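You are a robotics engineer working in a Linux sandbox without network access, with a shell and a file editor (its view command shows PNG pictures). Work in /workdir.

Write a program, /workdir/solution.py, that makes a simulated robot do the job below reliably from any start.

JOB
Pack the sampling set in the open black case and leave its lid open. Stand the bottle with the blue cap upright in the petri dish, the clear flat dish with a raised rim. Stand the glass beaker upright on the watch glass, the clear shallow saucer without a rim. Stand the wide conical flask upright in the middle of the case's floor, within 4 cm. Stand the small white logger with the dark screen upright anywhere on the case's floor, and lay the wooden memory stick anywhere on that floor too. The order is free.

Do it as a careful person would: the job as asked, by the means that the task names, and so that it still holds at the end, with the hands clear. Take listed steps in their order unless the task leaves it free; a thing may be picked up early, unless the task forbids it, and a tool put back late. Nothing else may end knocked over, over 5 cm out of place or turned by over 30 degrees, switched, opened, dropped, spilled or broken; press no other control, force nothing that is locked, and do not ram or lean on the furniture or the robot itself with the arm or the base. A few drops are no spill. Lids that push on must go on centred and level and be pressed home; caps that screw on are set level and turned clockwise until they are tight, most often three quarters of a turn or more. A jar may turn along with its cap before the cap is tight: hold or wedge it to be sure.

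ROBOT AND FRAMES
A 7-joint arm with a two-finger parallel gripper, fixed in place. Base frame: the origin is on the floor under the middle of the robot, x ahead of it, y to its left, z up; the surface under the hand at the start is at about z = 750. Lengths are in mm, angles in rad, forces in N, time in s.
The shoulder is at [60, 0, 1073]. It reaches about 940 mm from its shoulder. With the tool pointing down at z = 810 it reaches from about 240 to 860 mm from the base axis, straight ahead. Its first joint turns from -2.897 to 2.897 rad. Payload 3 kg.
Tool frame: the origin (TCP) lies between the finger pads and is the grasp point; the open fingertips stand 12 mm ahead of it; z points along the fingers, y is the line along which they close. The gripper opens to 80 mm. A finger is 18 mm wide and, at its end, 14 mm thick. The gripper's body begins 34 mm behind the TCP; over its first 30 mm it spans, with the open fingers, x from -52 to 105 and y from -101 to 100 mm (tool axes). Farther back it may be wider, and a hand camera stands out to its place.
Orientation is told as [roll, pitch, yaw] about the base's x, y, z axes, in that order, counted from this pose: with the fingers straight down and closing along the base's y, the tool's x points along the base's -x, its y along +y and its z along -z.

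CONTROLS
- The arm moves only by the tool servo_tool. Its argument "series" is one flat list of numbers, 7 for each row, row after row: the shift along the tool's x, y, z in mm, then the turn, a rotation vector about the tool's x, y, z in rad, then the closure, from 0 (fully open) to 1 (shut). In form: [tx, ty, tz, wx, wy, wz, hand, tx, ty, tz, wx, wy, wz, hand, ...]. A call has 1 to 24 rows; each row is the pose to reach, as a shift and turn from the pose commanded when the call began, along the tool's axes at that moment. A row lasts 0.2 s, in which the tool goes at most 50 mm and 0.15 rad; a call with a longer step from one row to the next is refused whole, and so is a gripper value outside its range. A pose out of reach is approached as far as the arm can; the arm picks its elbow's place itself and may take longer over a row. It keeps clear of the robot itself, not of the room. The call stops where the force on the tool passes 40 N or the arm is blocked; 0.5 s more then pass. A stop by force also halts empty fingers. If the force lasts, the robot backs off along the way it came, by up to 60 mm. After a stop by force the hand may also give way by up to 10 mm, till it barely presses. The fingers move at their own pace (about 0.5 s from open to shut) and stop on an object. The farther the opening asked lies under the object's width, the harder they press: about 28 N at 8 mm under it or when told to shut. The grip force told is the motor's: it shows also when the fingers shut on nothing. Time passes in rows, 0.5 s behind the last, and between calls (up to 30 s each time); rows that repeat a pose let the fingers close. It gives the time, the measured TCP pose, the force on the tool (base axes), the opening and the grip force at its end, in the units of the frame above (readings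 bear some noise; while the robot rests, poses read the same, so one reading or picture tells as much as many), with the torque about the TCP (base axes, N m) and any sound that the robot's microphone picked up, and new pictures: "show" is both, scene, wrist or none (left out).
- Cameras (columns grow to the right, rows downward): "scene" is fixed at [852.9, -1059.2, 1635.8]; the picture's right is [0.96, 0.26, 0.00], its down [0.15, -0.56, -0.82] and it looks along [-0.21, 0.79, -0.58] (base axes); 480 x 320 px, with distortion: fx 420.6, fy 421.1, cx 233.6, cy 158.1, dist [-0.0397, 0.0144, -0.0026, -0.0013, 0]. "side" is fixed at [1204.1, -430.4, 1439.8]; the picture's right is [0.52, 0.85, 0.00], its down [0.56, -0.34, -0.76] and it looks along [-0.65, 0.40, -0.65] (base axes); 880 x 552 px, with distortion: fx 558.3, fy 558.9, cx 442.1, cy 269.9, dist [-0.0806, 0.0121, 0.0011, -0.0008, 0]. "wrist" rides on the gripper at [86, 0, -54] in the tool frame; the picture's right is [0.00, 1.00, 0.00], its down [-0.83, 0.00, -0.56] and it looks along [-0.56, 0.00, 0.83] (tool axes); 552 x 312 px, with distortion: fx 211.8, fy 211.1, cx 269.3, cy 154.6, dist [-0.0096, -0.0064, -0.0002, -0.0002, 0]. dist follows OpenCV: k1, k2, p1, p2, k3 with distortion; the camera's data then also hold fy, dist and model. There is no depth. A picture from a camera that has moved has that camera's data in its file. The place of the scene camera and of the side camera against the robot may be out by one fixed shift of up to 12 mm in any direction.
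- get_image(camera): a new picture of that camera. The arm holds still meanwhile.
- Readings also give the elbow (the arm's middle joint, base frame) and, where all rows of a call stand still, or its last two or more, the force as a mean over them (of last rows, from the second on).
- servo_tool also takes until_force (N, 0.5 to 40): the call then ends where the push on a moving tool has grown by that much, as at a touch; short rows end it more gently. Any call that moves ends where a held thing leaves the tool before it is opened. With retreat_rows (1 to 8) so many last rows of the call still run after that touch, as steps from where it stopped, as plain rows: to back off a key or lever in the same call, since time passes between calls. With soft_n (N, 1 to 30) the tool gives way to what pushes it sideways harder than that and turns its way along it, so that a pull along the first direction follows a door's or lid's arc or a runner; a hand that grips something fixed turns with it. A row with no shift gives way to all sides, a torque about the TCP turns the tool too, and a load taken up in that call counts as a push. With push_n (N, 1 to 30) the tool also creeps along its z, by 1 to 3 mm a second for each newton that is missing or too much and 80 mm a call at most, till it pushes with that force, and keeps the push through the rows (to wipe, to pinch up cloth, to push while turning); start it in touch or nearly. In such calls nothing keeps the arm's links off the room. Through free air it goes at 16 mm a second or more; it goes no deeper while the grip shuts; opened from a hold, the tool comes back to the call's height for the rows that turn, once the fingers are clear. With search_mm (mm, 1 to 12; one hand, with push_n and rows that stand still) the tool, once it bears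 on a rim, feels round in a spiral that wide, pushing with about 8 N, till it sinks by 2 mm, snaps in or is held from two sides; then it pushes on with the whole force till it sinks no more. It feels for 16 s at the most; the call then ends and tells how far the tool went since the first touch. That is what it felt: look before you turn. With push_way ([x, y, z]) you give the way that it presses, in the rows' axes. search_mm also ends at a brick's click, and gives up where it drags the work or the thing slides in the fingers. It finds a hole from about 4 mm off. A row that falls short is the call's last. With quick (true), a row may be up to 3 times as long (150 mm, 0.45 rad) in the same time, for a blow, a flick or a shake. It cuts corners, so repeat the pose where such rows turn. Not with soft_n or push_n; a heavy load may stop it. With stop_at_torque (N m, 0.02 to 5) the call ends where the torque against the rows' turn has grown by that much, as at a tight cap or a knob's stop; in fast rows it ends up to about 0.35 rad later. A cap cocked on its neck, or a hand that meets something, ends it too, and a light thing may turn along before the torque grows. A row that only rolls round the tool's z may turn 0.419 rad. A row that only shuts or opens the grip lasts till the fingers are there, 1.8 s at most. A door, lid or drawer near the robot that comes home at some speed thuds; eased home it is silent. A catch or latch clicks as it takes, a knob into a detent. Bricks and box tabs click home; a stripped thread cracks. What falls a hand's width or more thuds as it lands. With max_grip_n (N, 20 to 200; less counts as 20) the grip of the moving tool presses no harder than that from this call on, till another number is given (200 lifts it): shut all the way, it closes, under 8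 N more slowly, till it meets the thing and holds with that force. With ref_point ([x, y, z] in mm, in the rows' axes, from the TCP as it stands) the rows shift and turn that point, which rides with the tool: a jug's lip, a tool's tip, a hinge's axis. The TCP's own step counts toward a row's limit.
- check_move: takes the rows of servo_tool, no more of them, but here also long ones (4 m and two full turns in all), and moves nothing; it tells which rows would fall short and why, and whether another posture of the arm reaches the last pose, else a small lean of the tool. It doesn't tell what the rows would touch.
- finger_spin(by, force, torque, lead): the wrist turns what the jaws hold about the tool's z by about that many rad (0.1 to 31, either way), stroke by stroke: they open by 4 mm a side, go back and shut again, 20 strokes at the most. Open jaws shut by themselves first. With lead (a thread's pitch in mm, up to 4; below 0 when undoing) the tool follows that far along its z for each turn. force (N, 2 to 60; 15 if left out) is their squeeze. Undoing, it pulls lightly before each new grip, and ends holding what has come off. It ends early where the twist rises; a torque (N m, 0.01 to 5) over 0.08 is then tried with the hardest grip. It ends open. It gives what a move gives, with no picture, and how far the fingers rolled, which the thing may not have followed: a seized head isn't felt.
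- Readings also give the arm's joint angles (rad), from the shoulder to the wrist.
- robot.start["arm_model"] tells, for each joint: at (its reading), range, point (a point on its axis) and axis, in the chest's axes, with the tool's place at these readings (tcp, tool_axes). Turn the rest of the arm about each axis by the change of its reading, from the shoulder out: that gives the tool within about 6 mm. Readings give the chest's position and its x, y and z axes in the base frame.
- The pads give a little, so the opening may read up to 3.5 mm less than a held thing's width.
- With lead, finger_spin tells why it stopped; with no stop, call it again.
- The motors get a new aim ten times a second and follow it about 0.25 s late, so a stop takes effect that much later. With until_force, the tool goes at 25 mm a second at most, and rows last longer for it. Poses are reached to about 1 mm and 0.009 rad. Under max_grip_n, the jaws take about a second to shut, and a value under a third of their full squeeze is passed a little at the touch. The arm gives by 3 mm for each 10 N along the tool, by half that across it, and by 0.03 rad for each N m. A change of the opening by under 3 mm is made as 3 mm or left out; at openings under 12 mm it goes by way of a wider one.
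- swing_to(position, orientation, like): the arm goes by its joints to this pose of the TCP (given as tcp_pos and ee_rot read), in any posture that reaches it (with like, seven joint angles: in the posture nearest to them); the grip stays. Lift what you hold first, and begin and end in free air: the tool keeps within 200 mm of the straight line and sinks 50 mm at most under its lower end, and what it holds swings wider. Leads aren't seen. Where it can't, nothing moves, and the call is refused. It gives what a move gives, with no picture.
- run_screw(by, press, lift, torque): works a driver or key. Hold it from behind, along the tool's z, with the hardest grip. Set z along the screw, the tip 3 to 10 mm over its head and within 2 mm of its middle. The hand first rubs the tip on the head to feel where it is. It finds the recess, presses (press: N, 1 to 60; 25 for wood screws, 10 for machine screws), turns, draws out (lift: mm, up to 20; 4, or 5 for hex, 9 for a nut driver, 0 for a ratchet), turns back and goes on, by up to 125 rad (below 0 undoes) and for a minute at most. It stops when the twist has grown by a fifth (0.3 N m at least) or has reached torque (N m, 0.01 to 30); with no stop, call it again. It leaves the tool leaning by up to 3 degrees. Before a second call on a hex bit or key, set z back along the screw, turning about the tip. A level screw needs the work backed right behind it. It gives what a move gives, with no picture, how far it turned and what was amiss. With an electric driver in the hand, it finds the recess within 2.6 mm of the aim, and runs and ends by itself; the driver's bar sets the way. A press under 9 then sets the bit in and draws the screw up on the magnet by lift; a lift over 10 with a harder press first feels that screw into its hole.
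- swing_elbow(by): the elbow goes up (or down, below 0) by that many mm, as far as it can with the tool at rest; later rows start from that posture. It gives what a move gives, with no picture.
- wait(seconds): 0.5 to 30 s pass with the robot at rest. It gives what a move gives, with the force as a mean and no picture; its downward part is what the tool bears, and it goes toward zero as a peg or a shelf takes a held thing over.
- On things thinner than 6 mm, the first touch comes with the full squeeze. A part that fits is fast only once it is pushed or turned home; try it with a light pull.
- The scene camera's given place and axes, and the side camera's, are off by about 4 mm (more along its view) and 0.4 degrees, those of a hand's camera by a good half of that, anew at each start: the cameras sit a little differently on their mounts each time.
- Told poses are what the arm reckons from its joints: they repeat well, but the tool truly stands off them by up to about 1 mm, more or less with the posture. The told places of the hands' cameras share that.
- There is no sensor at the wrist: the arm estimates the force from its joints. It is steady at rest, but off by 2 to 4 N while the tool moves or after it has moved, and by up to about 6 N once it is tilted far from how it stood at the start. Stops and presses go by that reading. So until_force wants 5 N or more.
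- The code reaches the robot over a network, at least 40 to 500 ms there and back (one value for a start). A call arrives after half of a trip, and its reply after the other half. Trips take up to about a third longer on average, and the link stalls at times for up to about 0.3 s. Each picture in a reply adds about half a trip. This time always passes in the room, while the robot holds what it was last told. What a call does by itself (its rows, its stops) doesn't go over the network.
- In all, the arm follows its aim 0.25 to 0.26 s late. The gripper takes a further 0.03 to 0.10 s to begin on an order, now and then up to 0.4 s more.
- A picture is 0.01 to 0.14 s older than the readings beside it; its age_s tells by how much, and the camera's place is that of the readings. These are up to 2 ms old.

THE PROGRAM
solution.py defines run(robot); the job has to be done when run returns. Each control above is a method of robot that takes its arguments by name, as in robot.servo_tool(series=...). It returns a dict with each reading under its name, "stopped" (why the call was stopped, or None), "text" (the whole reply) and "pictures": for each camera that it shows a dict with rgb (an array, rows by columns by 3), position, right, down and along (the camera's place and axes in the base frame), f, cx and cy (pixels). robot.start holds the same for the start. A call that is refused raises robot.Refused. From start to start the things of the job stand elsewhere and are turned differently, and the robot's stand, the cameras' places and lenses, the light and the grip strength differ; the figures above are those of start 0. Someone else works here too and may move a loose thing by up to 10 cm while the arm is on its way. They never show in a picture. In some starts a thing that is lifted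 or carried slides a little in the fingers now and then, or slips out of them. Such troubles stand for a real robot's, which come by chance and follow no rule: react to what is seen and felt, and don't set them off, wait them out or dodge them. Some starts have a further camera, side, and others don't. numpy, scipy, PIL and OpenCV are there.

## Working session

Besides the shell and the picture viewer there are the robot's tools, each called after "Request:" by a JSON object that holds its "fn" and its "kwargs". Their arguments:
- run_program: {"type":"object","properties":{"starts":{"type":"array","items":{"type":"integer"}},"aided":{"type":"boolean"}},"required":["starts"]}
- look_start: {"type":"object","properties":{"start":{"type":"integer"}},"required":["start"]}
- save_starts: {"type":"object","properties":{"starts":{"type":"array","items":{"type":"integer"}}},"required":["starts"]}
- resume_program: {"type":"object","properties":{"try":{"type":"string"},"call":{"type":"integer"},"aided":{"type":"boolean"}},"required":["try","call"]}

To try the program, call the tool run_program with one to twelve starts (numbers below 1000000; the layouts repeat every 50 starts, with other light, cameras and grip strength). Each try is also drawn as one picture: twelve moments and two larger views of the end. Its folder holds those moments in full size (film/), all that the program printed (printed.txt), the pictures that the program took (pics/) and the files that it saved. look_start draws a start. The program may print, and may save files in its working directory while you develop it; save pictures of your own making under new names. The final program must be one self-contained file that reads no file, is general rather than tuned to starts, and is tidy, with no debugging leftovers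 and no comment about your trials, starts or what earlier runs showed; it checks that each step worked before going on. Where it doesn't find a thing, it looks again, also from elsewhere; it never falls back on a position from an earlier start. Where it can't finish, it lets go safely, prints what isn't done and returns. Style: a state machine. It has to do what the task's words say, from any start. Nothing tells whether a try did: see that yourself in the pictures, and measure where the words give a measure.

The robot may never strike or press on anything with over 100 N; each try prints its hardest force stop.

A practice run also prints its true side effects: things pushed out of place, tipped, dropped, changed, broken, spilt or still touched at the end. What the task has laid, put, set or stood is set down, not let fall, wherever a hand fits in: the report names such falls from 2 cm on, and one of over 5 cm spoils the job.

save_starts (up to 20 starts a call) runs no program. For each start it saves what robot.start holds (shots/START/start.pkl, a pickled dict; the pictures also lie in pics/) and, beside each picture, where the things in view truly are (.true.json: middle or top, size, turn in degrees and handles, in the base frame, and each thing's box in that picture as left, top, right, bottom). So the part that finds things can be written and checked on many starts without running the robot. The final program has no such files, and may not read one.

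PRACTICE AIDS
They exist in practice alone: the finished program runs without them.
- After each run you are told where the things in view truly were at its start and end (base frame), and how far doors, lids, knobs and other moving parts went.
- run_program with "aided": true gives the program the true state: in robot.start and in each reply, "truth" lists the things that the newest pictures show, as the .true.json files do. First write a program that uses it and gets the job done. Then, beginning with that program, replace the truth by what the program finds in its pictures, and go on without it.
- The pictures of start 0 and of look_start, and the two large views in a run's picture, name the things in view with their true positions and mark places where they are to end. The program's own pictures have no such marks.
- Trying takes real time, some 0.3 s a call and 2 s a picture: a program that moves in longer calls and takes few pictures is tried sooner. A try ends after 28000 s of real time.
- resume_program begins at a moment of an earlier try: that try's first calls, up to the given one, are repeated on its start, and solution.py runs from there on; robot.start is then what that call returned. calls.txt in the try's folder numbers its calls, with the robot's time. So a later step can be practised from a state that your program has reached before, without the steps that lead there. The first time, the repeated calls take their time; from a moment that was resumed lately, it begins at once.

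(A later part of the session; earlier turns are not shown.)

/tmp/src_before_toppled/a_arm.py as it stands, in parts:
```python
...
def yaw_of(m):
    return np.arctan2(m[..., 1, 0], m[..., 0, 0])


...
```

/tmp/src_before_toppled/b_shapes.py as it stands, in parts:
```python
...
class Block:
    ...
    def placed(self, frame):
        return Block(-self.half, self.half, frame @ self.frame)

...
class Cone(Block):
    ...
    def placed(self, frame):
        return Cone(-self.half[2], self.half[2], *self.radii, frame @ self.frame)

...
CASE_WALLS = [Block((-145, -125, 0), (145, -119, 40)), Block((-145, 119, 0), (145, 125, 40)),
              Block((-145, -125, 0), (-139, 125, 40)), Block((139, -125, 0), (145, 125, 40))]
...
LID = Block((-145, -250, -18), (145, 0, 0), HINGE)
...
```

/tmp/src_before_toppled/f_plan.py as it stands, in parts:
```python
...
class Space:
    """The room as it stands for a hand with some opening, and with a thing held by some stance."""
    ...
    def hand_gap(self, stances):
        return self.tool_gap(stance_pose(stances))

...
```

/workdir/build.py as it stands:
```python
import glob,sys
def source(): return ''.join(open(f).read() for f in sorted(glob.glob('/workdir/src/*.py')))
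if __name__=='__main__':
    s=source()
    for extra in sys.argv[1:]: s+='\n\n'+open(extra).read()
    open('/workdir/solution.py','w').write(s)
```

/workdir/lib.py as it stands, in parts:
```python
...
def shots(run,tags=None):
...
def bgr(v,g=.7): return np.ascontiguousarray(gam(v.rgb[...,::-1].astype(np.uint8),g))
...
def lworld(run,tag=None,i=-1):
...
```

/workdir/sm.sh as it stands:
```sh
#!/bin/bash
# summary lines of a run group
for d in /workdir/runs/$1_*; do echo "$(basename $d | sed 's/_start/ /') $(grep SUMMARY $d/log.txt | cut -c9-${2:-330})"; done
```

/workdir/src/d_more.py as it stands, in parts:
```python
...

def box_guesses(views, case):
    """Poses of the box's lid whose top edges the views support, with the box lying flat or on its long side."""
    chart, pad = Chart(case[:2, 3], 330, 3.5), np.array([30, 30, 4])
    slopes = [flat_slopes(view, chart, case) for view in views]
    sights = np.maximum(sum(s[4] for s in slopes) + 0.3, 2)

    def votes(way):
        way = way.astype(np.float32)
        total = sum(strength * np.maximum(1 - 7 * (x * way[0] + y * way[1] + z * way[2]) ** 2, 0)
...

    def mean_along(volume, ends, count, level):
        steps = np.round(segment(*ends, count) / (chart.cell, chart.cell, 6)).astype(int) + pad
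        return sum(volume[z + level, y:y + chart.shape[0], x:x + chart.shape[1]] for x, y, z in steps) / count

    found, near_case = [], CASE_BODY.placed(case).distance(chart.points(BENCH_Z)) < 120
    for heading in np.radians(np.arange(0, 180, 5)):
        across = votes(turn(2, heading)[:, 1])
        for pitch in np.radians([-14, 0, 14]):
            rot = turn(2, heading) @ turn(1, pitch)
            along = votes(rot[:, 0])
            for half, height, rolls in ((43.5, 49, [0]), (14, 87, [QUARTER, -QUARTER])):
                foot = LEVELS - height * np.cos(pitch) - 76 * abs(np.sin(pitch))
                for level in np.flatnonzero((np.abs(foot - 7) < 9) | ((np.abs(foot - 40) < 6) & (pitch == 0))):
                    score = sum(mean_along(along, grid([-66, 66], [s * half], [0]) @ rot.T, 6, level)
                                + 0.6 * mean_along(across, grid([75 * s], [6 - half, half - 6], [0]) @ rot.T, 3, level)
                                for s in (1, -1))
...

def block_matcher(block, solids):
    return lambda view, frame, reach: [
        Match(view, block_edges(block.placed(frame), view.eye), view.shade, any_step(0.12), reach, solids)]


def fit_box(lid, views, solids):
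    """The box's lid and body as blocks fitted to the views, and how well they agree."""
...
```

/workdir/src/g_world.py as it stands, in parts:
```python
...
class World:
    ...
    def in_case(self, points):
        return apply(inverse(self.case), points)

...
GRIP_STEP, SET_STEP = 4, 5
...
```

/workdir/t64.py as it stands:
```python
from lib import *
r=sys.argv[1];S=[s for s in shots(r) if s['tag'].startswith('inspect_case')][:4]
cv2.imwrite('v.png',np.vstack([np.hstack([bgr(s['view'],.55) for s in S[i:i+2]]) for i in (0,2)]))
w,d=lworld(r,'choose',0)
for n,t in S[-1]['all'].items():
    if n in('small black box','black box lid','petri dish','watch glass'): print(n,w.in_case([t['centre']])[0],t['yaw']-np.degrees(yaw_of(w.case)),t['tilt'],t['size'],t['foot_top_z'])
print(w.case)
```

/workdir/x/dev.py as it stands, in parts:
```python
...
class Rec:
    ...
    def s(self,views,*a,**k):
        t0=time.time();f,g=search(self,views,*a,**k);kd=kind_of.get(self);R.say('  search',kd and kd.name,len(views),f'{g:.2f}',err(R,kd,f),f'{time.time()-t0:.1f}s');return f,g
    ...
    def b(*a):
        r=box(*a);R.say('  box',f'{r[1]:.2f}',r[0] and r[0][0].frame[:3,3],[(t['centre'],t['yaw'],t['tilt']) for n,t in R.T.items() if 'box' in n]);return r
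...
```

Request:
{"fn": "run_program", "kwargs": {"starts": [307,399,301,302,316,311], "aided": true}}

```text
start 307: the program ran to its end; ended at 272 s after 128 calls; force stops 0; side effects: none; picture: runs/031_start307/film.png
truly, at the start (base frame, mm): wooden memory stick middle [759.0, 166.0, 851.0], turned 143.0 degrees; tool case top [576.0, -317.0, 754.0], turned -136.0 degrees; room logger middle [912.0, 43.0, 884.0], turned 83.0 degrees; water bottle middle [337.0, -165.0, 818.0], turned -156.0 degrees; petri dish middle [688.0, -303.0, 761.0], turned -46.0 degrees; lab beaker middle [448.0, -43.0, 797.0], turned 50.0 degrees; watch glass middle [558.0, -428.0, 759.0], turned -46.0 degrees; conical flask middle [219.0, -235.0, 822.0], turned -159.0 degrees; cap middle [337.0, -165.0, 879.0], turned -156.0 degrees; space key middle [551.0, 120.0, 771.0], slid to -0.0 (shut 0.0, open 3.0); second alt key middle [603.0, 71.0, 771.0], slid to -0.0 (shut 0.0, open 3.0); sys key middle [620.0, 54.0, 771.0], slid to -0.0 (shut 0.0, open 3.0); alt key middle [500.0, 169.0, 771.0], slid to -0.0 (shut 0.0, open 3.0); menu key middle [637.0, 38.0, 771.0], slid to -0.0 (shut 0.0, open 3.0); letter n key middle [576.0, 122.0, 771.0], slid to -0.0 (shut 0.0, open 3.0); letter m key middle [590.0, 109.0, 771.0], slid to -0.0 (shut 0.0, open 3.0)
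truly, at the end (base frame, mm): wooden memory stick middle [600.0, -228.0, 759.0], turned 59.0 degrees; tool case top [576.0, -317.0, 754.0], turned -136.0 degrees; room logger middle [485.0, -339.0, 792.0], turned -75.0 degrees; water bottle middle [337.0, -165.0, 818.0], turned -156.0 degrees; petri dish middle [688.0, -303.0, 761.0], turned -46.0 degrees; lab beaker middle [558.0, -427.0, 811.0], turned -76.0 degrees; watch glass middle [558.0, -428.0, 759.0], turned -46.0 degrees; conical flask middle [563.0, -309.0, 826.0], turned -112.0 degrees; tool case lid middle [672.0, -416.0, 933.0], turned to 100.0 degrees (shut 0.0, open 100.0); small black box middle [660.0, -319.0, 814.0], turned -132.0 degrees; black box lid middle [673.0, -331.0, 817.0], turned -133.0 degrees; logger key middle [485.0, -339.0, 831.0], slid to -0.0 (shut 0.0, open 2.0); tool case middle [576.0, -317.0, 770.0], turned -136.0 degrees; vial cap middle [710.0, -422.0, 782.0], turned -45.0 degrees; vial cap middle [741.0, -391.0, 782.0], turned -46.0 degrees; 10 mm spanner middle [721.0, -384.0, 753.0], turned 49.0 degrees
truly, parts that move: space key slides from 0 (shut) to 3 (open) mm: -0 at the start, -0 to -0 on the way, -0 at the end; second alt key slides from 0 (shut) to 3 (open) mm: -0 at the start, -0 to -0 on the way, -0 at the end; sys key slides from 0 (shut) to 3 (open) mm: -0 at the start, -0 to -0 on the way, -0 at the end; alt key slides from 0 (shut) to 3 (open) mm: -0 at the start, -0 to -0 on the way, -0 at the end; menu key slides from 0 (shut) to 3 (open) mm: -0 at the start, -0 to -0 on the way, -0 at the end; letter n key slides from 0 (shut) to 3 (open) mm: -0 at the start, -0 to -0 on the way, -0 at the end; letter m key slides from 0 (shut) to 3 (open) mm: -0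 at the start, -0 to -0 on the way, -0 at the end; comma key slides from 0 (shut) to 3 (open) mm: -0 at the start, -0 to -0 on the way, -0 at the end
Not done: bottle

start 399: the program ran to its end; ended at 287 s after 140 calls; force stops 0; side effects: none; picture: runs/031_start399/film.png
truly, at the start (base frame, mm): wooden memory stick middle [797.0, 304.0, 851.0], turned -32.0 degrees; tool case top [541.0, -325.0, 754.0], turned 50.0 degrees; room logger middle [933.0, 100.0, 884.0], turned -17.0 degrees; water bottle middle [433.0, -50.0, 818.0], turned 53.0 degrees; petri dish middle [431.0, -351.0, 761.0], turned 140.0 degrees; lab beaker middle [551.0, -9.0, 797.0], turned 115.0 degrees; watch glass middle [546.0, -212.0, 759.0], turned 140.0 degrees; conical flask middle [207.0, -250.0, 822.0], turned 34.0 degrees; tool case lid middle [435.0, -237.0, 933.0], turned to 100.0 degrees (shut 0.0, open 100.0); 10 mm spanner middle [386.0, -263.0, 753.0], turned -120.0 degrees; cap middle [433.0, -50.0, 879.0], turned 53.0 degrees; tool case middle [541.0, -325.0, 770.0], turned 50.0 degrees
truly, at the end (base frame, mm): wooden memory stick middle [632.0, -316.0, 759.0], turned -24.0 degrees; tool case top [541.0, -325.0, 754.0], turned 50.0 degrees; room logger middle [527.0, -416.0, 792.0], turned 170.0 degrees; water bottle middle [433.0, -352.0, 826.0], turned -47.0 degrees; petri dish middle [431.0, -351.0, 761.0], turned 140.0 degrees; lab beaker middle [546.0, -213.0, 811.0], turned 95.0 degrees; watch glass middle [546.0, -212.0, 759.0], turned 140.0 degrees; conical flask middle [541.0, -324.0, 826.0], turned 55.0 degrees; logger key middle [527.0, -416.0, 831.0], slid to -0.0 (shut 0.0, open 2.0); cap middle [433.0, -352.0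, 886.0], turned -47.0 degrees; tool case lid middle [435.0, -237.0, 933.0], turned to 100.0 degrees (shut 0.0, open 100.0); black box lid middle [740.0, -248.0, 820.0], turned -142.0 degrees; small black box middle [727.0, -235.0, 818.0], turned -142.0 degrees; vial cap middle [745.0, -386.0, 782.0], turned -45.0 degrees; tool case middle [541.0, -325.0, 770.0], turned 50.0 degrees; vial cap middle [776.0, -355.0, 782.0], turned -45.0 degrees
truly, parts that move: tool case lid turns from 0 (shut) to 100 (open) degrees: 100 at the start, 100 to 100 on the way, 100 at the end; chromatograph standby key slides from 0 (shut) to 2 (open) mm: -0 at the start, -0 to -0 on the way, -0 at the end; second alt key slides from 0 (shut) to 3 (open) mm: -0 at the start, -0 to -0 on the way, -0 at the end; sys key slides from 0 (shut) to 3 (open) mm: -0 at the start, -0 to -0 on the way, -0 at the end; space key slides from 0 (shut) to 3 (open) mm: -0 at the start, -0 to -0 on the way, -0 at the end; menu key slides from 0 (shut) to 3 (open) mm: -0 at the start, -0 to -0 on the way, -0 at the end; comma key slides from 0 (shut) to 3 (open) mm: -0 at the start, -0 to -0 on the way, -0 at the end; alt key slides from 0 (shut) to 3 (open) mm: -0 at the start, -0 to -0 on the way, -0 at the end
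All five things are packed.

start 301: the program ran to its end; ended at 276 s after 169 calls; force stops 0; side effects: none; picture: runs/031_start301/film.png
truly, at the start (base frame, mm): wooden memory stick middle [435.0, 613.0, 851.0], turned -150.0 degrees; tool case top [601.0, 72.0, 754.0], turned 95.0 degrees; room logger middle [653.0, 617.0, 884.0], turned -167.0 degrees; water bottle middle [398.0, 90.0, 818.0], turned 151.0 degrees; petri dish middle [542.0, -24.0, 761.0], turned -175.0 degrees; lab beaker middle [319.0, 225.0, 797.0], turned 11.0 degrees; watch glass middle [525.0, 155.0, 759.0], turned -175.0 degrees; conical flask middle [500.0, -181.0, 822.0], turned 38.0 degrees; space key middle [355.0, 424.0, 771.0], slid to -0.0 (shut 0.0, open 3.0); cap middle [398.0, 90.0, 879.0], turned 151.0 degrees; alt key middle [284.0, 423.0, 771.0], slid to -0.0 (shut 0.0, open 3.0); letter v key middle [333.0, 443.0, 771.0], slid to -0.0 (shut 0.0, open 3.0); letter b key middle [352.0, 443.0, 771.0], slid to -0.0 (shut 0.0, open 3.0); letter c key middle [314.0, 442.0, 771.0], slid to -0.0 (shut 0.0, open 3.0); letter n key middle [371.0, 444.0, 771.0], slid to -0.0 (shut 0.0, open 3.0); letter x key middle [295.0, 442.0, 771.0], slid to -0.0 (shut 0.0, open 3.0)
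truly, at the end (base frame, mm): wooden memory stick middle [672.0, -2.0, 759.0], turned -115.0 degrees; tool case top [601.0, 72.0, 754.0], turned 95.0 degrees; room logger middle [657.0, 158.0, 792.0], turned -100.0 degrees; water bottle middle [542.0, -24.0, 826.0], turned -99.0 degrees; petri dish middle [542.0, -24.0, 761.0], turned -175.0 degrees; lab beaker middle [525.0, 157.0, 811.0], turned -94.0 degrees; watch glass middle [525.0, 155.0, 759.0], turned -175.0 degrees; conical flask middle [602.0, 71.0, 826.0], turned 27.0 degrees; logger key middle [657.0, 158.0, 831.0], slid to -0.0 (shut 0.0, open 2.0); cap middle [542.0, -24.0, 886.0], turned -99.0 degrees; tool case lid middle [463.0, 59.0, 933.0], turned to 100.0 degrees (shut 0.0, open 100.0); small black box middle [745.0, 221.0, 792.0], turned -85.0 degrees; black box lid middle [761.0, 222.0, 794.0], turned -85.0 degrees; tool case middle [601.0, 72.0, 770.0], turned 95.0 degrees; vial cap middle [850.0, 154.0, 782.0], turned 0.0 degrees; vial cap middle [850.0, 197.0, 782.0], turned 0.0 degrees
truly, parts that move: space key slides from 0 (shut) to 3 (open) mm: -0 at the start, -0 to -0 on the way, -0 at the end; alt key slides from 0 (shut) to 3 (open) mm: -0 at the start, -0 to -0 on the way, -0 at the end; letter v key slides from 0 (shut) to 3 (open) mm: -0 at the start, -0 to -0 on the way, -0 at the end; letter b key slides from 0 (shut) to 3 (open) mm: -0 at the start, -0 to -0 on the way, -0 at the end; letter c key slides from 0 (shut) to 3 (open) mm: -0 at the start, -0 to -0 on the way, -0 at the end; letter n key slides from 0 (shut) to 3 (open) mm: -0 at the start, -0 to -0 on the way, -0 at the end; letter x key slides from 0 (shut) to 3 (open) mm: -0 at the start, -0 to -0 on the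 way, -0 at the end; tool case lid turns from 0 (shut) to 100 (open) degrees: 100 at the start, 100 to 100 on the way, 100 at the end
All five things are packed.

start 302: the program ran to its end; ended at 302 s after 154 calls; force stops 0; side effects: none; picture: runs/031_start302/film.png
truly, at the start (base frame, mm): wooden memory stick middle [361.0, 668.0, 851.0], turned -155.0 degrees; tool case top [597.0, 202.0, 754.0], turned 99.0 degrees; room logger middle [613.0, 722.0, 884.0], turned -12.0 degrees; water bottle middle [371.0, 141.0, 818.0], turned -93.0 degrees; petri dish middle [544.0, 103.0, 761.0], turned -171.0 degrees; lab beaker middle [358.0, 253.0, 797.0], turned 133.0 degrees; watch glass middle [516.0, 281.0, 759.0], turned -171.0 degrees; conical flask middle [395.0, -69.0, 822.0], turned -111.0 degrees; chromatograph standby key middle [-58.0, 393.0, 1163.0], slid to -0.0 (shut 0.0, open 2.0); chromatograph cool key middle [-84.0, 393.0, 1163.0], slid to -0.0 (shut 0.0, open 2.0); chromatograph stop key middle [-108.0, 393.0, 1163.0], slid to -0.0 (shut 0.0, open 2.0); chromatograph start key middle [-132.0, 393.0, 1163.0], slid to -0.0 (shut 0.0, open 2.0); ctrl key middle [186.0, 472.0, 771.0], slid to -0.0 (shut 0.0, open 3.0); shift key middle [186.0, 491.0, 771.0], slid to -0.0 (shut 0.0, open 3.0); fn key middle [210.0, 472.0, 771.0], slid to -0.0 (shut 0.0, open 3.0); backslash key middle [207.0, 491.0, 771.0], slid to -0.0 (shut 0.0, open 3.0)
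truly, at the end (base frame, mm): wooden memory stick middle [657.0, 129.0, 759.0], turned -156.0 degrees; tool case top [597.0, 202.0, 754.0], turned 99.0 degrees; room logger middle [609.0, 122.0, 792.0], turned 129.0 degrees; water bottle middle [545.0, 104.0, 826.0], turned 155.0 degrees; petri dish middle [544.0, 103.0, 761.0], turned -171.0 degrees; lab beaker middle [515.0, 281.0, 811.0], turned -3.0 degrees; watch glass middle [516.0, 281.0, 759.0], turned -171.0 degrees; conical flask middle [575.0, 199.0, 826.0], turned -42.0 degrees; black box lid middle [656.0, 267.0, 789.0], turned -80.0 degrees; cap middle [545.0, 104.0, 886.0], turned 155.0 degrees; logger key middle [609.0, 122.0, 831.0], slid to -0.0 (shut 0.0, open 2.0); tool case lid middle [460.0, 181.0, 933.0], turned to 100.0 degrees (shut 0.0, open 100.0); small black box middle [655.0, 267.0, 777.0], turned -80.0 degrees; vial cap middle [800.0, 247.0, 782.0], turned 0.0 degrees; vial cap middle [800.0, 204.0, 782.0], turned 0.0 degrees; tool case middle [597.0, 202.0, 770.0], turned 99.0 degrees
truly, parts that move: chromatograph standby key slides from 0 (shut) to 2 (open) mm: -0 at the start, -0 to -0 on the way, -0 at the end; chromatograph cool key slides from 0 (shut) to 2 (open) mm: -0 at the start, -0 to -0 on the way, -0 at the end; chromatograph stop key slides from 0 (shut) to 2 (open) mm: -0 at the start, -0 to -0 on the way, -0 at the end; chromatograph start key slides from 0 (shut) to 2 (open) mm: -0 at the start, -0 to -0 on the way, -0 at the end; ctrl key slides from 0 (shut) to 3 (open) mm: -0 at the start, -0 to -0 on the way, -0 at the end; shift key slides from 0 (shut) to 3 (open) mm: -0 at the start, -0 to -0 on the way, -0 at the end; fn key slides from 0 (shut) to 3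 (open) mm: -0 at the start, -0 to -0 on the way, -0 at the end; backslash key slides from 0 (shut) to 3 (open) mm: -0 at the start, -0 to -0 on the way, -0 at the end
All five things are packed.

start 316: the program ran to its end; ended at 243 s after 139 calls; force stops 0; side effects: none; picture: runs/031_start316/film.png
truly, at the start (base frame, mm): wooden memory stick middle [785.0, 152.0, 851.0], turned -96.0 degrees; tool case top [567.0, -220.0, 754.0], turned -41.0 degrees; room logger middle [899.0, 62.0, 884.0], turned -135.0 degrees; water bottle middle [273.0, -235.0, 818.0], turned -147.0 degrees; petri dish middle [544.0, -110.0, 761.0], turned 49.0 degrees; lab beaker middle [464.0, 6.0, 797.0], turned -92.0 degrees; watch glass middle [680.0, -228.0, 759.0], turned 49.0 degrees; conical flask middle [386.0, -484.0, 822.0], turned 12.0 degrees; tool case lid middle [658.0, -116.0, 933.0], turned to 100.0 degrees (shut 0.0, open 100.0); cap middle [273.0, -235.0, 879.0], turned -147.0 degrees; tool case middle [567.0, -220.0, 770.0], turned -41.0 degrees; 10 mm spanner middle [633.0, -67.0, 753.0], turned 148.0 degrees; small black box middle [703.0, -323.0, 796.0], turned -132.0 degrees
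truly, at the end (base frame, mm): wooden memory stick middle [572.0, -310.0, 759.0], turned -86.0 degrees; tool case top [567.0, -220.0, 754.0], turned -41.0 degrees; room logger middle [474.0, -203.0, 792.0], turned -86.0 degrees; water bottle middle [542.0, -111.0, 826.0], turned 156.0 degrees; petri dish middle [544.0, -110.0, 761.0], turned 49.0 degrees; lab beaker middle [678.0, -230.0, 811.0], turned 77.0 degrees; watch glass middle [680.0, -228.0, 759.0], turned 49.0 degrees; conical flask middle [563.0, -225.0, 826.0], turned 76.0 degrees; logger key middle [474.0, -203.0, 831.0], slid to -0.0 (shut 0.0, open 2.0); cap middle [542.0, -111.0, 886.0], turned 156.0 degrees; tool case lid middle [658.0, -116.0, 933.0], turned to 100.0 degrees (shut 0.0, open 100.0); tool case middle [567.0, -220.0, 770.0], turned -41.0 degrees; small black box middle [703.0, -323.0, 796.0], turned -132.0 degrees; black box lid middle [711.0, -330.0, 802.0], turned -132.0 degrees; vial cap middle [745.0, -456.0, 782.0], turned -45.0 degrees; vial cap middle [776.0, -426.0, 782.0], turned -45.0 degrees
truly, parts that move: tool case lid turns from 0 (shut) to 100 (open) degrees: 100 at the start, 100 to 100 on the way, 100 at the end; space key slides from 0 (shut) to 3 (open) mm: -0 at the start, -0 to -0 on the way, -0 at the end; second alt key slides from 0 (shut) to 3 (open) mm: -0 at the start, -0 to -0 on the way, -0 at the end; alt key slides from 0 (shut) to 3 (open) mm: -0 at the start, -0 to -0 on the way, -0 at the end; sys key slides from 0 (shut) to 3 (open) mm: -0 at the start, -0 to -0 on the way, -0 at the end; logger key slides from 0 (shut) to 2 (open) mm: -0 at the start, -0 to -0 on the way, -0 at the end; monitor screen turns from 0 (shut) to 14 (open) degrees: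 -0 at the start, -0.1 to -0 on the way, -0.1 at the end; function twelve key slides from 0 (shut) to 3 (open) mm: -0 at the start, -0 to -0 on the way, -0 at the end
All five things are packed.

start 311: the program ran to its end; ended at 242 s after 153 calls; force stops 0; side effects: none; picture: runs/031_start311/film.png
truly, at the start (base frame, mm): wooden memory stick middle [764.0, 171.0, 851.0], turned 114.0 degrees; tool case top [601.0, -274.0, 754.0], turned 45.0 degrees; room logger middle [872.0, 47.0, 884.0], turned -21.0 degrees; water bottle middle [324.0, -177.0, 818.0], turned 35.0 degrees; petri dish middle [489.0, -290.0, 761.0], turned 135.0 degrees; lab beaker middle [459.0, -23.0, 797.0], turned 177.0 degrees; watch glass middle [617.0, -163.0, 759.0], turned 135.0 degrees; conical flask middle [222.0, -392.0, 822.0], turned 99.0 degrees; chromatograph standby key middle [272.0, 284.0, 1163.0], slid to -0.0 (shut 0.0, open 2.0); chromatograph cool key middle [254.0, 302.0, 1163.0], slid to -0.0 (shut 0.0, open 2.0); chromatograph stop key middle [237.0, 319.0, 1163.0], slid to -0.0 (shut 0.0, open 2.0); chromatograph start key middle [220.0, 336.0, 1163.0], slid to -0.0 (shut 0.0, open 2.0); chromatograph plus key middle [262.0, 293.0, 974.0], slid to -0.0 (shut 0.0, open 2.0); chromatograph minus key middle [230.0, 326.0, 974.0], slid to -0.0 (shut 0.0, open 2.0); lot tag middle [468.0, 446.0, 1330.0], turned -45.0 degrees; ctrl key middle [501.0, 166.0, 771.0], slid to -0.0 (shut 0.0, open 3.0)
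truly, at the end (base frame, mm): wooden memory stick middle [579.0, -365.0, 759.0], turned -135.0 degrees; tool case top [601.0, -274.0, 754.0], turned 45.0 degrees; room logger middle [681.0, -240.0, 792.0], turned 90.0 degrees; water bottle middle [491.0, -289.0, 826.0], turned 110.0 degrees; petri dish middle [489.0, -290.0, 761.0], turned 135.0 degrees; lab beaker middle [616.0, -164.0, 811.0], turned 57.0 degrees; watch glass middle [617.0, -163.0, 759.0], turned 135.0 degrees; conical flask middle [601.0, -274.0, 826.0], turned 129.0 degrees; logger key middle [681.0, -240.0, 831.0], slid to -0.0 (shut 0.0, open 2.0); cap middle [491.0, -289.0, 886.0], turned 110.0 degrees; small black box middle [757.0, -372.0, 791.0], turned -141.0 degrees; tool case lid middle [503.0, -177.0, 933.0], turned to 100.0 degrees (shut 0.0, open 100.0); black box lid middle [761.0, -377.0, 781.0], turned -141.0 degrees; vial cap middle [777.0, -428.0, 782.0], turned -46.0 degrees; tool case middle [601.0, -274.0, 770.0], turned 45.0 degrees; preparation rack middle [808.0, -469.0, 761.0], turned -45.0 degrees
truly, parts that move: chromatograph standby key slides from 0 (shut) to 2 (open) mm: -0 at the start, -0 to -0 on the way, -0 at the end; chromatograph cool key slides from 0 (shut) to 2 (open) mm: -0 at the start, -0 to -0 on the way, -0 at the end; chromatograph stop key slides from 0 (shut) to 2 (open) mm: -0 at the start, -0 to -0 on the way, -0 at the end; chromatograph start key slides from 0 (shut) to 2 (open) mm: -0 at the start, -0 to -0 on the way, -0 at the end; chromatograph plus key slides from 0 (shut) to 2 (open) mm: -0 at the start, -0 to -0 on the way, -0 at the end; chromatograph minus key slides from 0 (shut) to 2 (open) mm: -0 at the start, -0 to -0 on the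 way, -0 at the end; ctrl key slides from 0 (shut) to 3 (open) mm: -0 at the start, -0 to -0 on the way, -0 at the end; incubator lid turns from 0 (shut) to 88 (open) degrees: -0 at the start, -0 to -0 on the way, -0 at the end
All five things are packed.
```

```bash
cd /workdir && ./sm.sh 031 400; python t64.py 031_start307; grep -E "^  box|search (petri|watch)" runs/031_start307/log.txt | cut -c1-200
```

```text
031 301 woo log bea2 bot0 fla1 498s calls169 noplan bottle; refused; shift bottle; release bottle; relocate bottle; moved conical flask 100 t0 @approach flask; relocate flask
031 302 woo log bea1 bot1 fla22 447s calls155 push_box box
031 307 woo log bea1 bot377!BAD(z750,t0) fla15 467s calls129 noplan bottle; moved conical flask 60 t0 @approach flask; moved conical flask 27 t0 @approach flask; relocate flask; start_over bottle
031 311 woo log bea1 bot2 fla0 423s calls153 refused
031 316 woo log bea3 bot2 fla6 383s calls140 
031 399 woo log bea1 bot2 fla1 448s calls141 moved small black box 5 t80 @set_down stick; moved black box lid 6 t86 @set_down stick
petri dish [-90.83  67.83  11.  ] 89.86660302521955 0 [88.0, 88.0, 14.0] [754.0, 768.0]
watch glass [89.52 67.03  9.  ] 89.86660302521955 0 [80.0, 80.0, 11.0] [754.0, 765.0]
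small black box [-60.31  60.52  64.  ] 4.866603025219547 80 [145.0, 80.0, 46.0] [755.0, 872.0]
black box lid [-61.28  78.18  67.  ] 2.866603025219547 86 [152.0, 87.0, 28.0] [756.0, 877.0]
[[  -0.72    0.7     0.    575.58]
 [  -0.7    -0.72    0.   -317.56]
 [   0.      0.      1.    750.  ]
 [   0.      0.      0.      1.  ]]
  box 0.77 [ 674.  -331.9  814.4] [([661.0, -319.0, 814.0], -131.0, 80), ([674.0, -331.0, 817.0], -133.0, 86)]
  search watch glass 4 0.86 e[-0.7 -0.9] z0 0.3s
  search petri dish 4 0.65 e[-1.7 -0.7] z0 0.4s
  search watch glass 1 0.74 e[-0.5 -0.3] z0 0.1s
  search watch glass 2 0.50 e[-1.6  0.6] z0 0.2s
  search petri dish 4 0.60 e[-2.2  0.4] z0 0.4s
```

View /workdir/v.png

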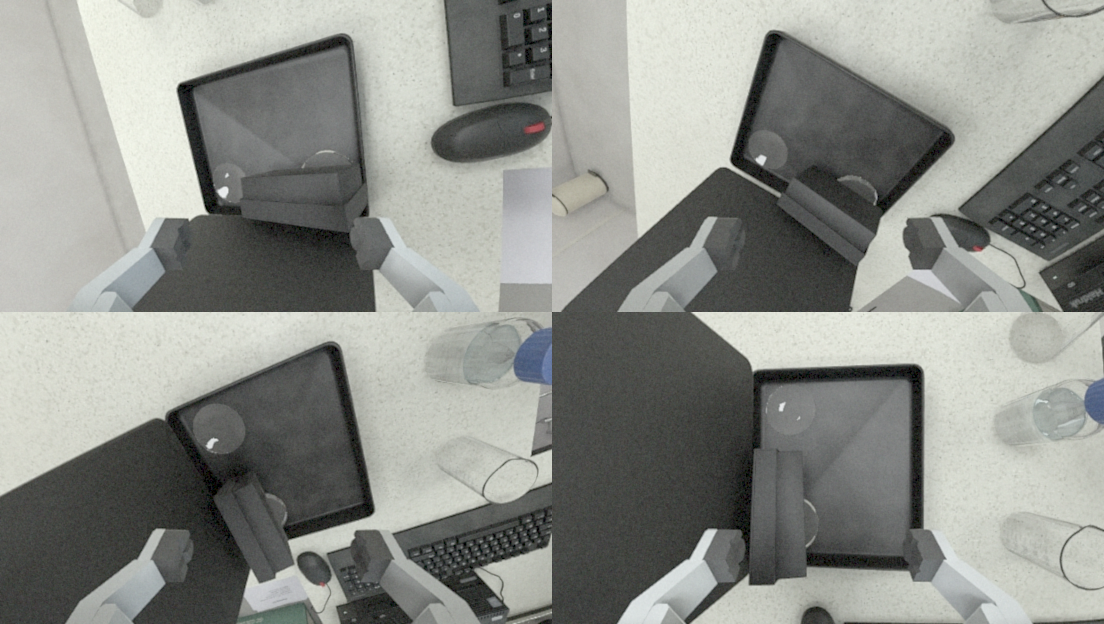

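```bash
cd /workdir && grep -E "^  box|REFUSED" runs/031_start{399,311,301}/log.txt | cut -c1-330; grep -A14 "^carry stick" runs/031_start399/log.txt | cut -c1-170; cat > t63.py <<'EOF'
from lib import *
r='031_start399'
w,d=lworld(r,'set_down stick',0);path=d['path']
print(w.in_case(path[:,:3]),np.degrees(path[SET_STEP][3]-yaw_of(w.case))%360,np.degrees(path[SET_STEP][4]),Space(w.clutter,29).hand_gap(path),Space(w.box,29).hand_gap(path))
print([(w.in_case([b.frame[:3,3]])[0].round()[:2].tolist(),int(b.half[2]*2)) for b in w.clutter])
S=[s for s in shots(r) if s['tag'].startswith('inspect_case')][:4]
cv2.imwrite('v.png',np.vstack([np.hstack([bgr(s['view'],.55) for s in S[i:i+2]]) for i in (0,2)]))
EOF
python t63.py
```

```text
runs/031_start399/log.txt:  box 0.45 [] [([724.0, -239.0, 819.0], -143.0, 79), ([737.0, -253.0, 822.0], -144.0, 85)]
runs/031_start311/log.txt:  box 0.59 [ 760.8 -372.8  791.8] [([757.0, -372.0, 791.0], -141.0, 156), ([761.0, -377.0, 781.0], -141.0, 156)]
runs/031_start311/log.txt:  box 0.55 [] [([757.0, -372.0, 791.0], -141.0, 156), ([761.0, -377.0, 781.0], -141.0, 156)]
runs/031_start311/log.txt:  box 0.54 [] [([757.0, -372.0, 791.0], -141.0, 156), ([761.0, -377.0, 781.0], -141.0, 156)]
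runs/031_start311/log.txt:REFUSED swing_to it found no way there; nothing moved [-0.942, -0.487, -0.106, 2.836, 0.817, 1.127, 0.894] [-0.999, -0.852, -0.127, 2.713, 0.698, 1.405, 1.322]
runs/031_start301/log.txt:  box 0.80 [761.1 222.1 792.8] [([745.0, 221.0, 792.0], -85.0, 84), ([761.0, 222.0, 794.0], -85.0, 90)]
runs/031_start301/log.txt:REFUSED swing_to it found no way there; nothing moved [-0.225, -0.194, 0.51, 2.388, -1.251, 0.431, -1.941] [-0.56, -0.873, 1.047, 2.529, -2.361, -0.48, -2.852]
carry stick
    36 swing 75 [640.0, -296.6, 951.5] [0.0, 1.2, -0.3] 20.5 19.6  
    37 swing 77 [639.6, -296.9, 841.5] [1.6, 2.0, 0.5] 20.5 20.7  
aim stick
    38 pic [632.0, -315.0, 831.0] [826.0, 837.0] -24.0 0
  slide [ 0.  0. -0.] true [ 1.1  0.3 -0. ] 0
set_down stick
    39 servo 81 [639.3, -297.0, 787.9] [-1.3, 1.8, 2.6] 20.5 20.6  
  MOVED small black box [ 724. -239.  819.] [ 727. -235.  818.] 80
  MOVED black box lid [ 737. -253.  822.] [ 740. -248.  820.] 86
    40 servo 85 [639.8, -297.6, 769.6] [-1.5, 0.7, 0.5] 20.5 20.5 stopped in row 15: the force on the tool changed by as much as was asked; the commanded pose now lie 
    41 servo 87 [639.1, -297.0, 769.6] [-1.2, 0.7, -0.6] 29.4 0.1  
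    42 servo 89 [627.6, -321.1, 828.3] [0.3, 0.3, 0.1] 29.4 0.0  
check stick
    43 pic [632.0, -316.0, 759.0] [754.0, 764.0] -24.0 0
[[ 83.32 -58.82  91.72]
 [ 83.32 -58.82  73.72]
 [ 83.32 -58.82  55.72]
 [ 83.32 -58.82  37.72]
 [ 83.32 -58.82  28.72]
 [ 83.32 -58.82  19.72]
 [ 76.93 -60.53  34.56]
 [ 70.55 -62.24  49.41]
 [ 64.17 -63.96  64.25]
 [ 57.78 -65.67  79.1 ]] 14.999999999999996 -24.000000000000004 [38.51 38.13 37.98 37.98 36.13 34.51 37.38 40.   40.   40.  ] [40. 40. 40. 40. 40. 40. 40. 40. 40. 40.]
[([99.0, -209.0], 60), ([121.0, -253.0], 60), ([165.0, -121.0], 105), ([165.0, -99.0], 150), ([165.0, -77.0], 150), ([165.0, -55.0], 120), ([187.0, -121.0], 105), ([187.0, -99.0], 150), ([187.0, -77.0], 135), ([209.0, -121.0], 105), ([209.0, -99.0], 150), ([209.0, -77.0], 150), ([231.0, -121.0], 150), ([231.0, -99.0], 150), ([231.0, -77.0], 150), ([231.0, -55.0], 75), ([253.0, -121.0], 135), ([253.0, -99.0], 105), ([253.0, -77.0], 135), ([253.0, -55.0], 60), ([275.0, -121.0], 105), ([275.0, -99.0], 60), ([275.0, -77.0], 150), ([275.0, 33.0], 120), ([275.0, 55.0], 120), ([275.0, 77.0], 105), ([275.0, 99.0], 105), ([275.0, 121.0], 105)]
```

View /workdir/v.png

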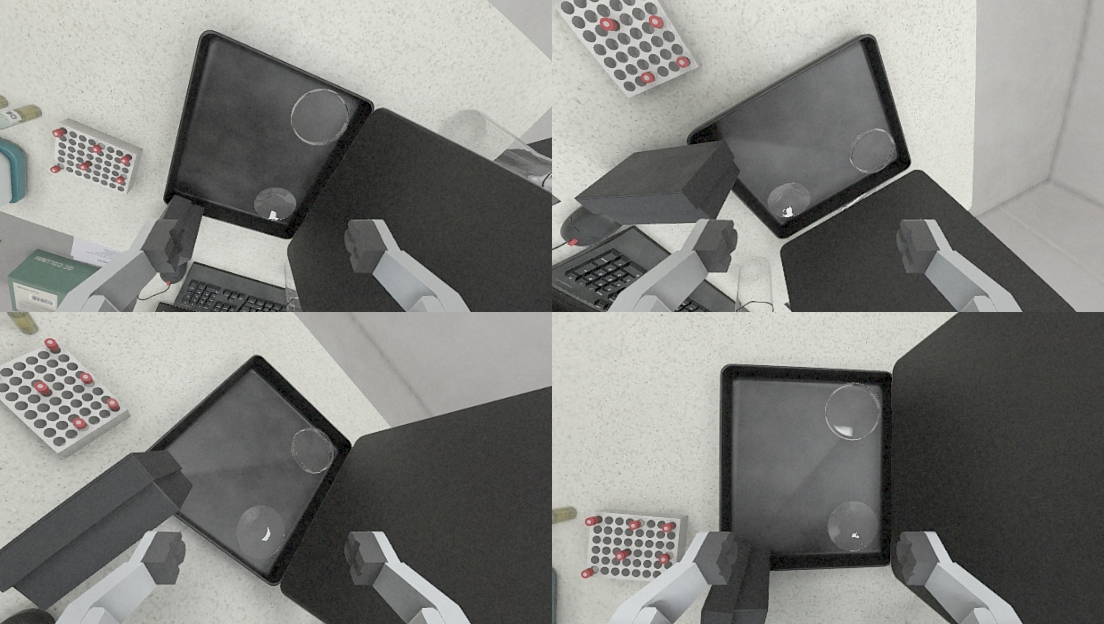

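```bash
cd /workdir && cat > t65.py <<'EOF'
from lib import *
import inspect
src=build.source();a=src.index('def box_guesses');b=src.index('def block_matcher')
exec(src[a:b].replace('box_guesses','bg2').replace('[-14, 0, 14]','[-25, -14, 0, 14, 25]'))
old=box_guesses
for r in sys.argv[1:]:
    w,d=lworld(r,'choose',0);S=[s for s in shots(r) if s['tag'].startswith('inspect_case') and s['n']<d['n']][:4];V=[s['view'] for s in S]
    t=S[-1]['all'].get('black box lid');out=[]
    for g in (old,bg2):
        t0=time.time();solids=placed(CASE_WALLS+[LID],w.case);G=g(V,w.case)
        blocks,ag=max((fit_box(l,V,solids) for _,l in G),key=lambda f:f[1])
        out.append(f'{ag:.2f} e{np.linalg.norm(blocks[0].frame[:3,3]-t["centre"]) if t else -1:.0f} near{min(np.linalg.norm(l[:3,3]-t["centre"]) for _,l in G) if t else -1:.0f} {time.time()-t0:.0f}s')
    print(r,out,flush=True)
EOF
ls runs | grep -E "^0[23].*start[0-9]*(49|99)$"; (OMP_NUM_THREADS=1 python t65.py 031_start399 030_start299 029_start283 029_start285 031_start311 > o0.txt 2>&1 & OMP_NUM_THREADS=1 python t65.py $(ls runs | grep -E "^02.*start[0-9]*(49)$") 030_start296 030_start293 031_start316 > o1.txt 2>&1; wait); cat o0.txt o1.txt
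```

```text
023_start349
030_start299
031_start399
031_start399 ['0.45 e17 near13 3s', '0.72 e1 near9 4s']
030_start299 ['0.41 e28 near16 3s', '0.73 e2 near10 4s']
029_start283 ['0.84 e2 near5 3s', '0.84 e2 near5 4s']
029_start285 ['0.74 e1 near3 3s', '0.74 e1 near3 4s']
031_start311 ['0.52 e12 near10 3s', '0.52 e12 near10 4s']
023_start349 ['0.48 e41 near18 3s', '0.74 e0 near10 4s']
030_start296 ['0.84 e2 near6 3s', '0.84 e2 near7 4s']
030_start293 ['0.74 e3 near5 3s', '0.74 e3 near5 4s']
031_start316 ['0.56 e15 near12 3s', '0.56 e15 near12 4s']
```

```bash
cd /workdir && sed -i 's/np.radians(\[-14, 0, 14\])/np.radians([-25, -14, 0, 14, 25])/' src/d_more.py && awk 'length>120 {print FILENAME":"FNR": "$0}' src/*.py | sed 's/^src\///'
```

```text
d_find.py:33:                      apply(KEYBOARD.frame, np.vstack([grid([-223, 223], [-87], [-8, -3]), grid([-223, 223], [87], [-8, 6])]))]
d_looks.py:44:     """Clues to where a thing may be, the turns worth trying, the least fit, and its parts: edges, layer and response."""
d_looks.py:69:         fits = [self.refit(flat_pose(*chart.xy[at], ground[at], yaw), views, solids, (5, 3) if len(self.yaws) == 1 else (9, 6))
d_looks.py:123: WATCH_GLASS_LOOKS = Looks([ring_clue(38.5, 11, lighter_inside, 0.03)], 1, 0.4, (hoop(40, 11.2), "tone", step_down(0.03)))
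d_more.py:10: CASE_EDGES = [rounded(144, 124.5, 12.5, 39), rounded(139, 119, 9, 39), rounded(138, 118, 9, 4), rounded(144, 124.5, 12.5, 8)]
d_more.py:60:                     found += [(value, pose(rot, (*chart.xy[at], BENCH_Z + LEVELS[level])) @ pose(turn(0, roll), (0, 0, half - 57.5)))
d_more.py:75:         base, low = fit(lid @ BODY_IN_LID, views, block_matcher(BOX_BODY, solids + [BOX_LID.placed(lid)]), QUIVER, reaches)
d_more.py:95:     return [Block(cell - (11, 11, 0), cell + (11, 11, heights[count - 1] + 10), case) for cell, count in zip(cells, counts) if count]
e_things.py:90:               [Grip(ALONG, t, 52 + 5 * abs(t), 28, 60, abs(t), np.clip(22 * t, -17, 17)) for t in tilts(0, 15, 30, 42, 52, 62, 72)]
e_things.py:92: STICK = Kind("wooden memory stick", STICK_LOOKS, [Block((-10.5, -32, 0), (10.5, 32, 10))], block_cover(10.5, 32, 10, 4.5),
e_toppled.py:63:         found += [(value, flat_pose(*chart.xy[at], ground[at], yaw)) for at, value in chart.peaks(score * allowed, 3, 25)]
f_plan.py:51:         return np.minimum(clearance(*arm_balls(frames), self.solids, 40 + ARM_SLACK) - ARM_SLACK, apart.min((-1, -2)) + 10)
f_plan.py:91:         joints, reached = natural_joints(stance_pose(paths[index, tightest]), *np.repeat(POSTURE_SEEDS, len(paths), 0).T)
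f_plan.py:143:         depth = np.mean([np.maximum(share * low[:, None] + (1 - share) * low, 0) for share in (0.1, 0.3, 0.5, 0.7, 0.9)], 0)
g_world.py:10:     """The frames of the furniture and of toppled things, the spots (x, y, z, yaw) of the others, and what they are at."""
g_world.py:43:                 (CASE_BODY.placed(self.case), FLOOR_Z), *[(part, 106) for part in placed(MONITOR_FOOT, self.workstation)]]
g_world.py:57:         return stance_of(self.toppled[kind] @ stance_pose(grips)) if kind in self.toppled else stance_at(self.spots[kind], grips)
g_world.py:98:             return points, np.abs(np.hypot(points[:, 0], points[:, 1]) - 600) / 400 + (130 - gap) / 80 + (90 - inward) / 80
g_world.py:118:                     cost = cost + crowding(clearance(points[:, None] + FLASK.cover[:, :3], FLASK.cover[:, 3], around), -50)
g_world.py:167:         aside = np.vstack([aside - 14 * world.case[:3, 1], 18 * unit((world.case[:3, 3] - spots[:, :3]) * (1, 1, 0)), aside])
g_world.py:168:         spots, stances, cost = np.tile(spots, (3, 1)), np.tile(stances, (3, 1)), np.concatenate([cost, cost + 1, cost + 2])
g_zroom.py:117:     tracks = np.stack([shifted(landings, LIFT * UP), *shifted(np.array([landings, run_ups, spots[keep]]), 4 * UP), spots[keep]], 1)
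g_zroom.py:138:     paths = np.stack([backed_off(before, APPROACH), backed_off(before, APPROACH / 2), before, shifted(stances, -depth * out)], 1)
i_scout.py:12:     (170, (100, -60, 340)), (170, (260, -60, 340)), (80, (40, -20, 300)), (260, (220, -20, 290)), (170, (170, 20, 330)))]
i_scout.py:24:     guesses = [moved(frame, aside * np.cross(across, UP) - down * UP) for aside, down in grid(range(-12, 13, 6), range(0, 37, 6))]
i_scout.py:54:         for name, hulls, blocks in (("case", CASE_HULLS, [CASE_BODY, LID]), ("workstation", WORKSTATION_HULLS, [COMPUTER, KEYBOARD])):
i_scout.py:56:             frame, agreed = fit(getattr(world, name), views, dark_outline(hulls, blocks, others + world.box), LEVEL, (8, 5, 3))
i_scout.py:89:         frame, agreed = search_toppled(kind, views, chart, world.ground(chart), world.vacant(kind, chart), world.blinds())
i_scout.py:189:         return fit(self.world.toppled[kind], [view], TOPPLED[kind].looks.matcher(self.world.blinds()), QUIVER, (5, 3))[1] > 0.2
j_job.py:141:         if self.kind is not BOX and self.note_slide(self.arm.view()) > 8 and self.setbacks[self.kind] < MOST_SETBACKS - 2:
j_job.py:208:         return self.turn_back if self.setbacks[self.kind] > MOST_SETBACKS + 3 * len(self.world.returning) else self.carry
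j_job.py:220:         """See that the thing stands where it was put; off its berth it is sought anew, but for the hard to find logger."""
j_job.py:295:         return arm.asked < arm.opening and arm.reading["finger_force"] > 2 and abs(arm.opening - self.move.grip.width) < 6
```

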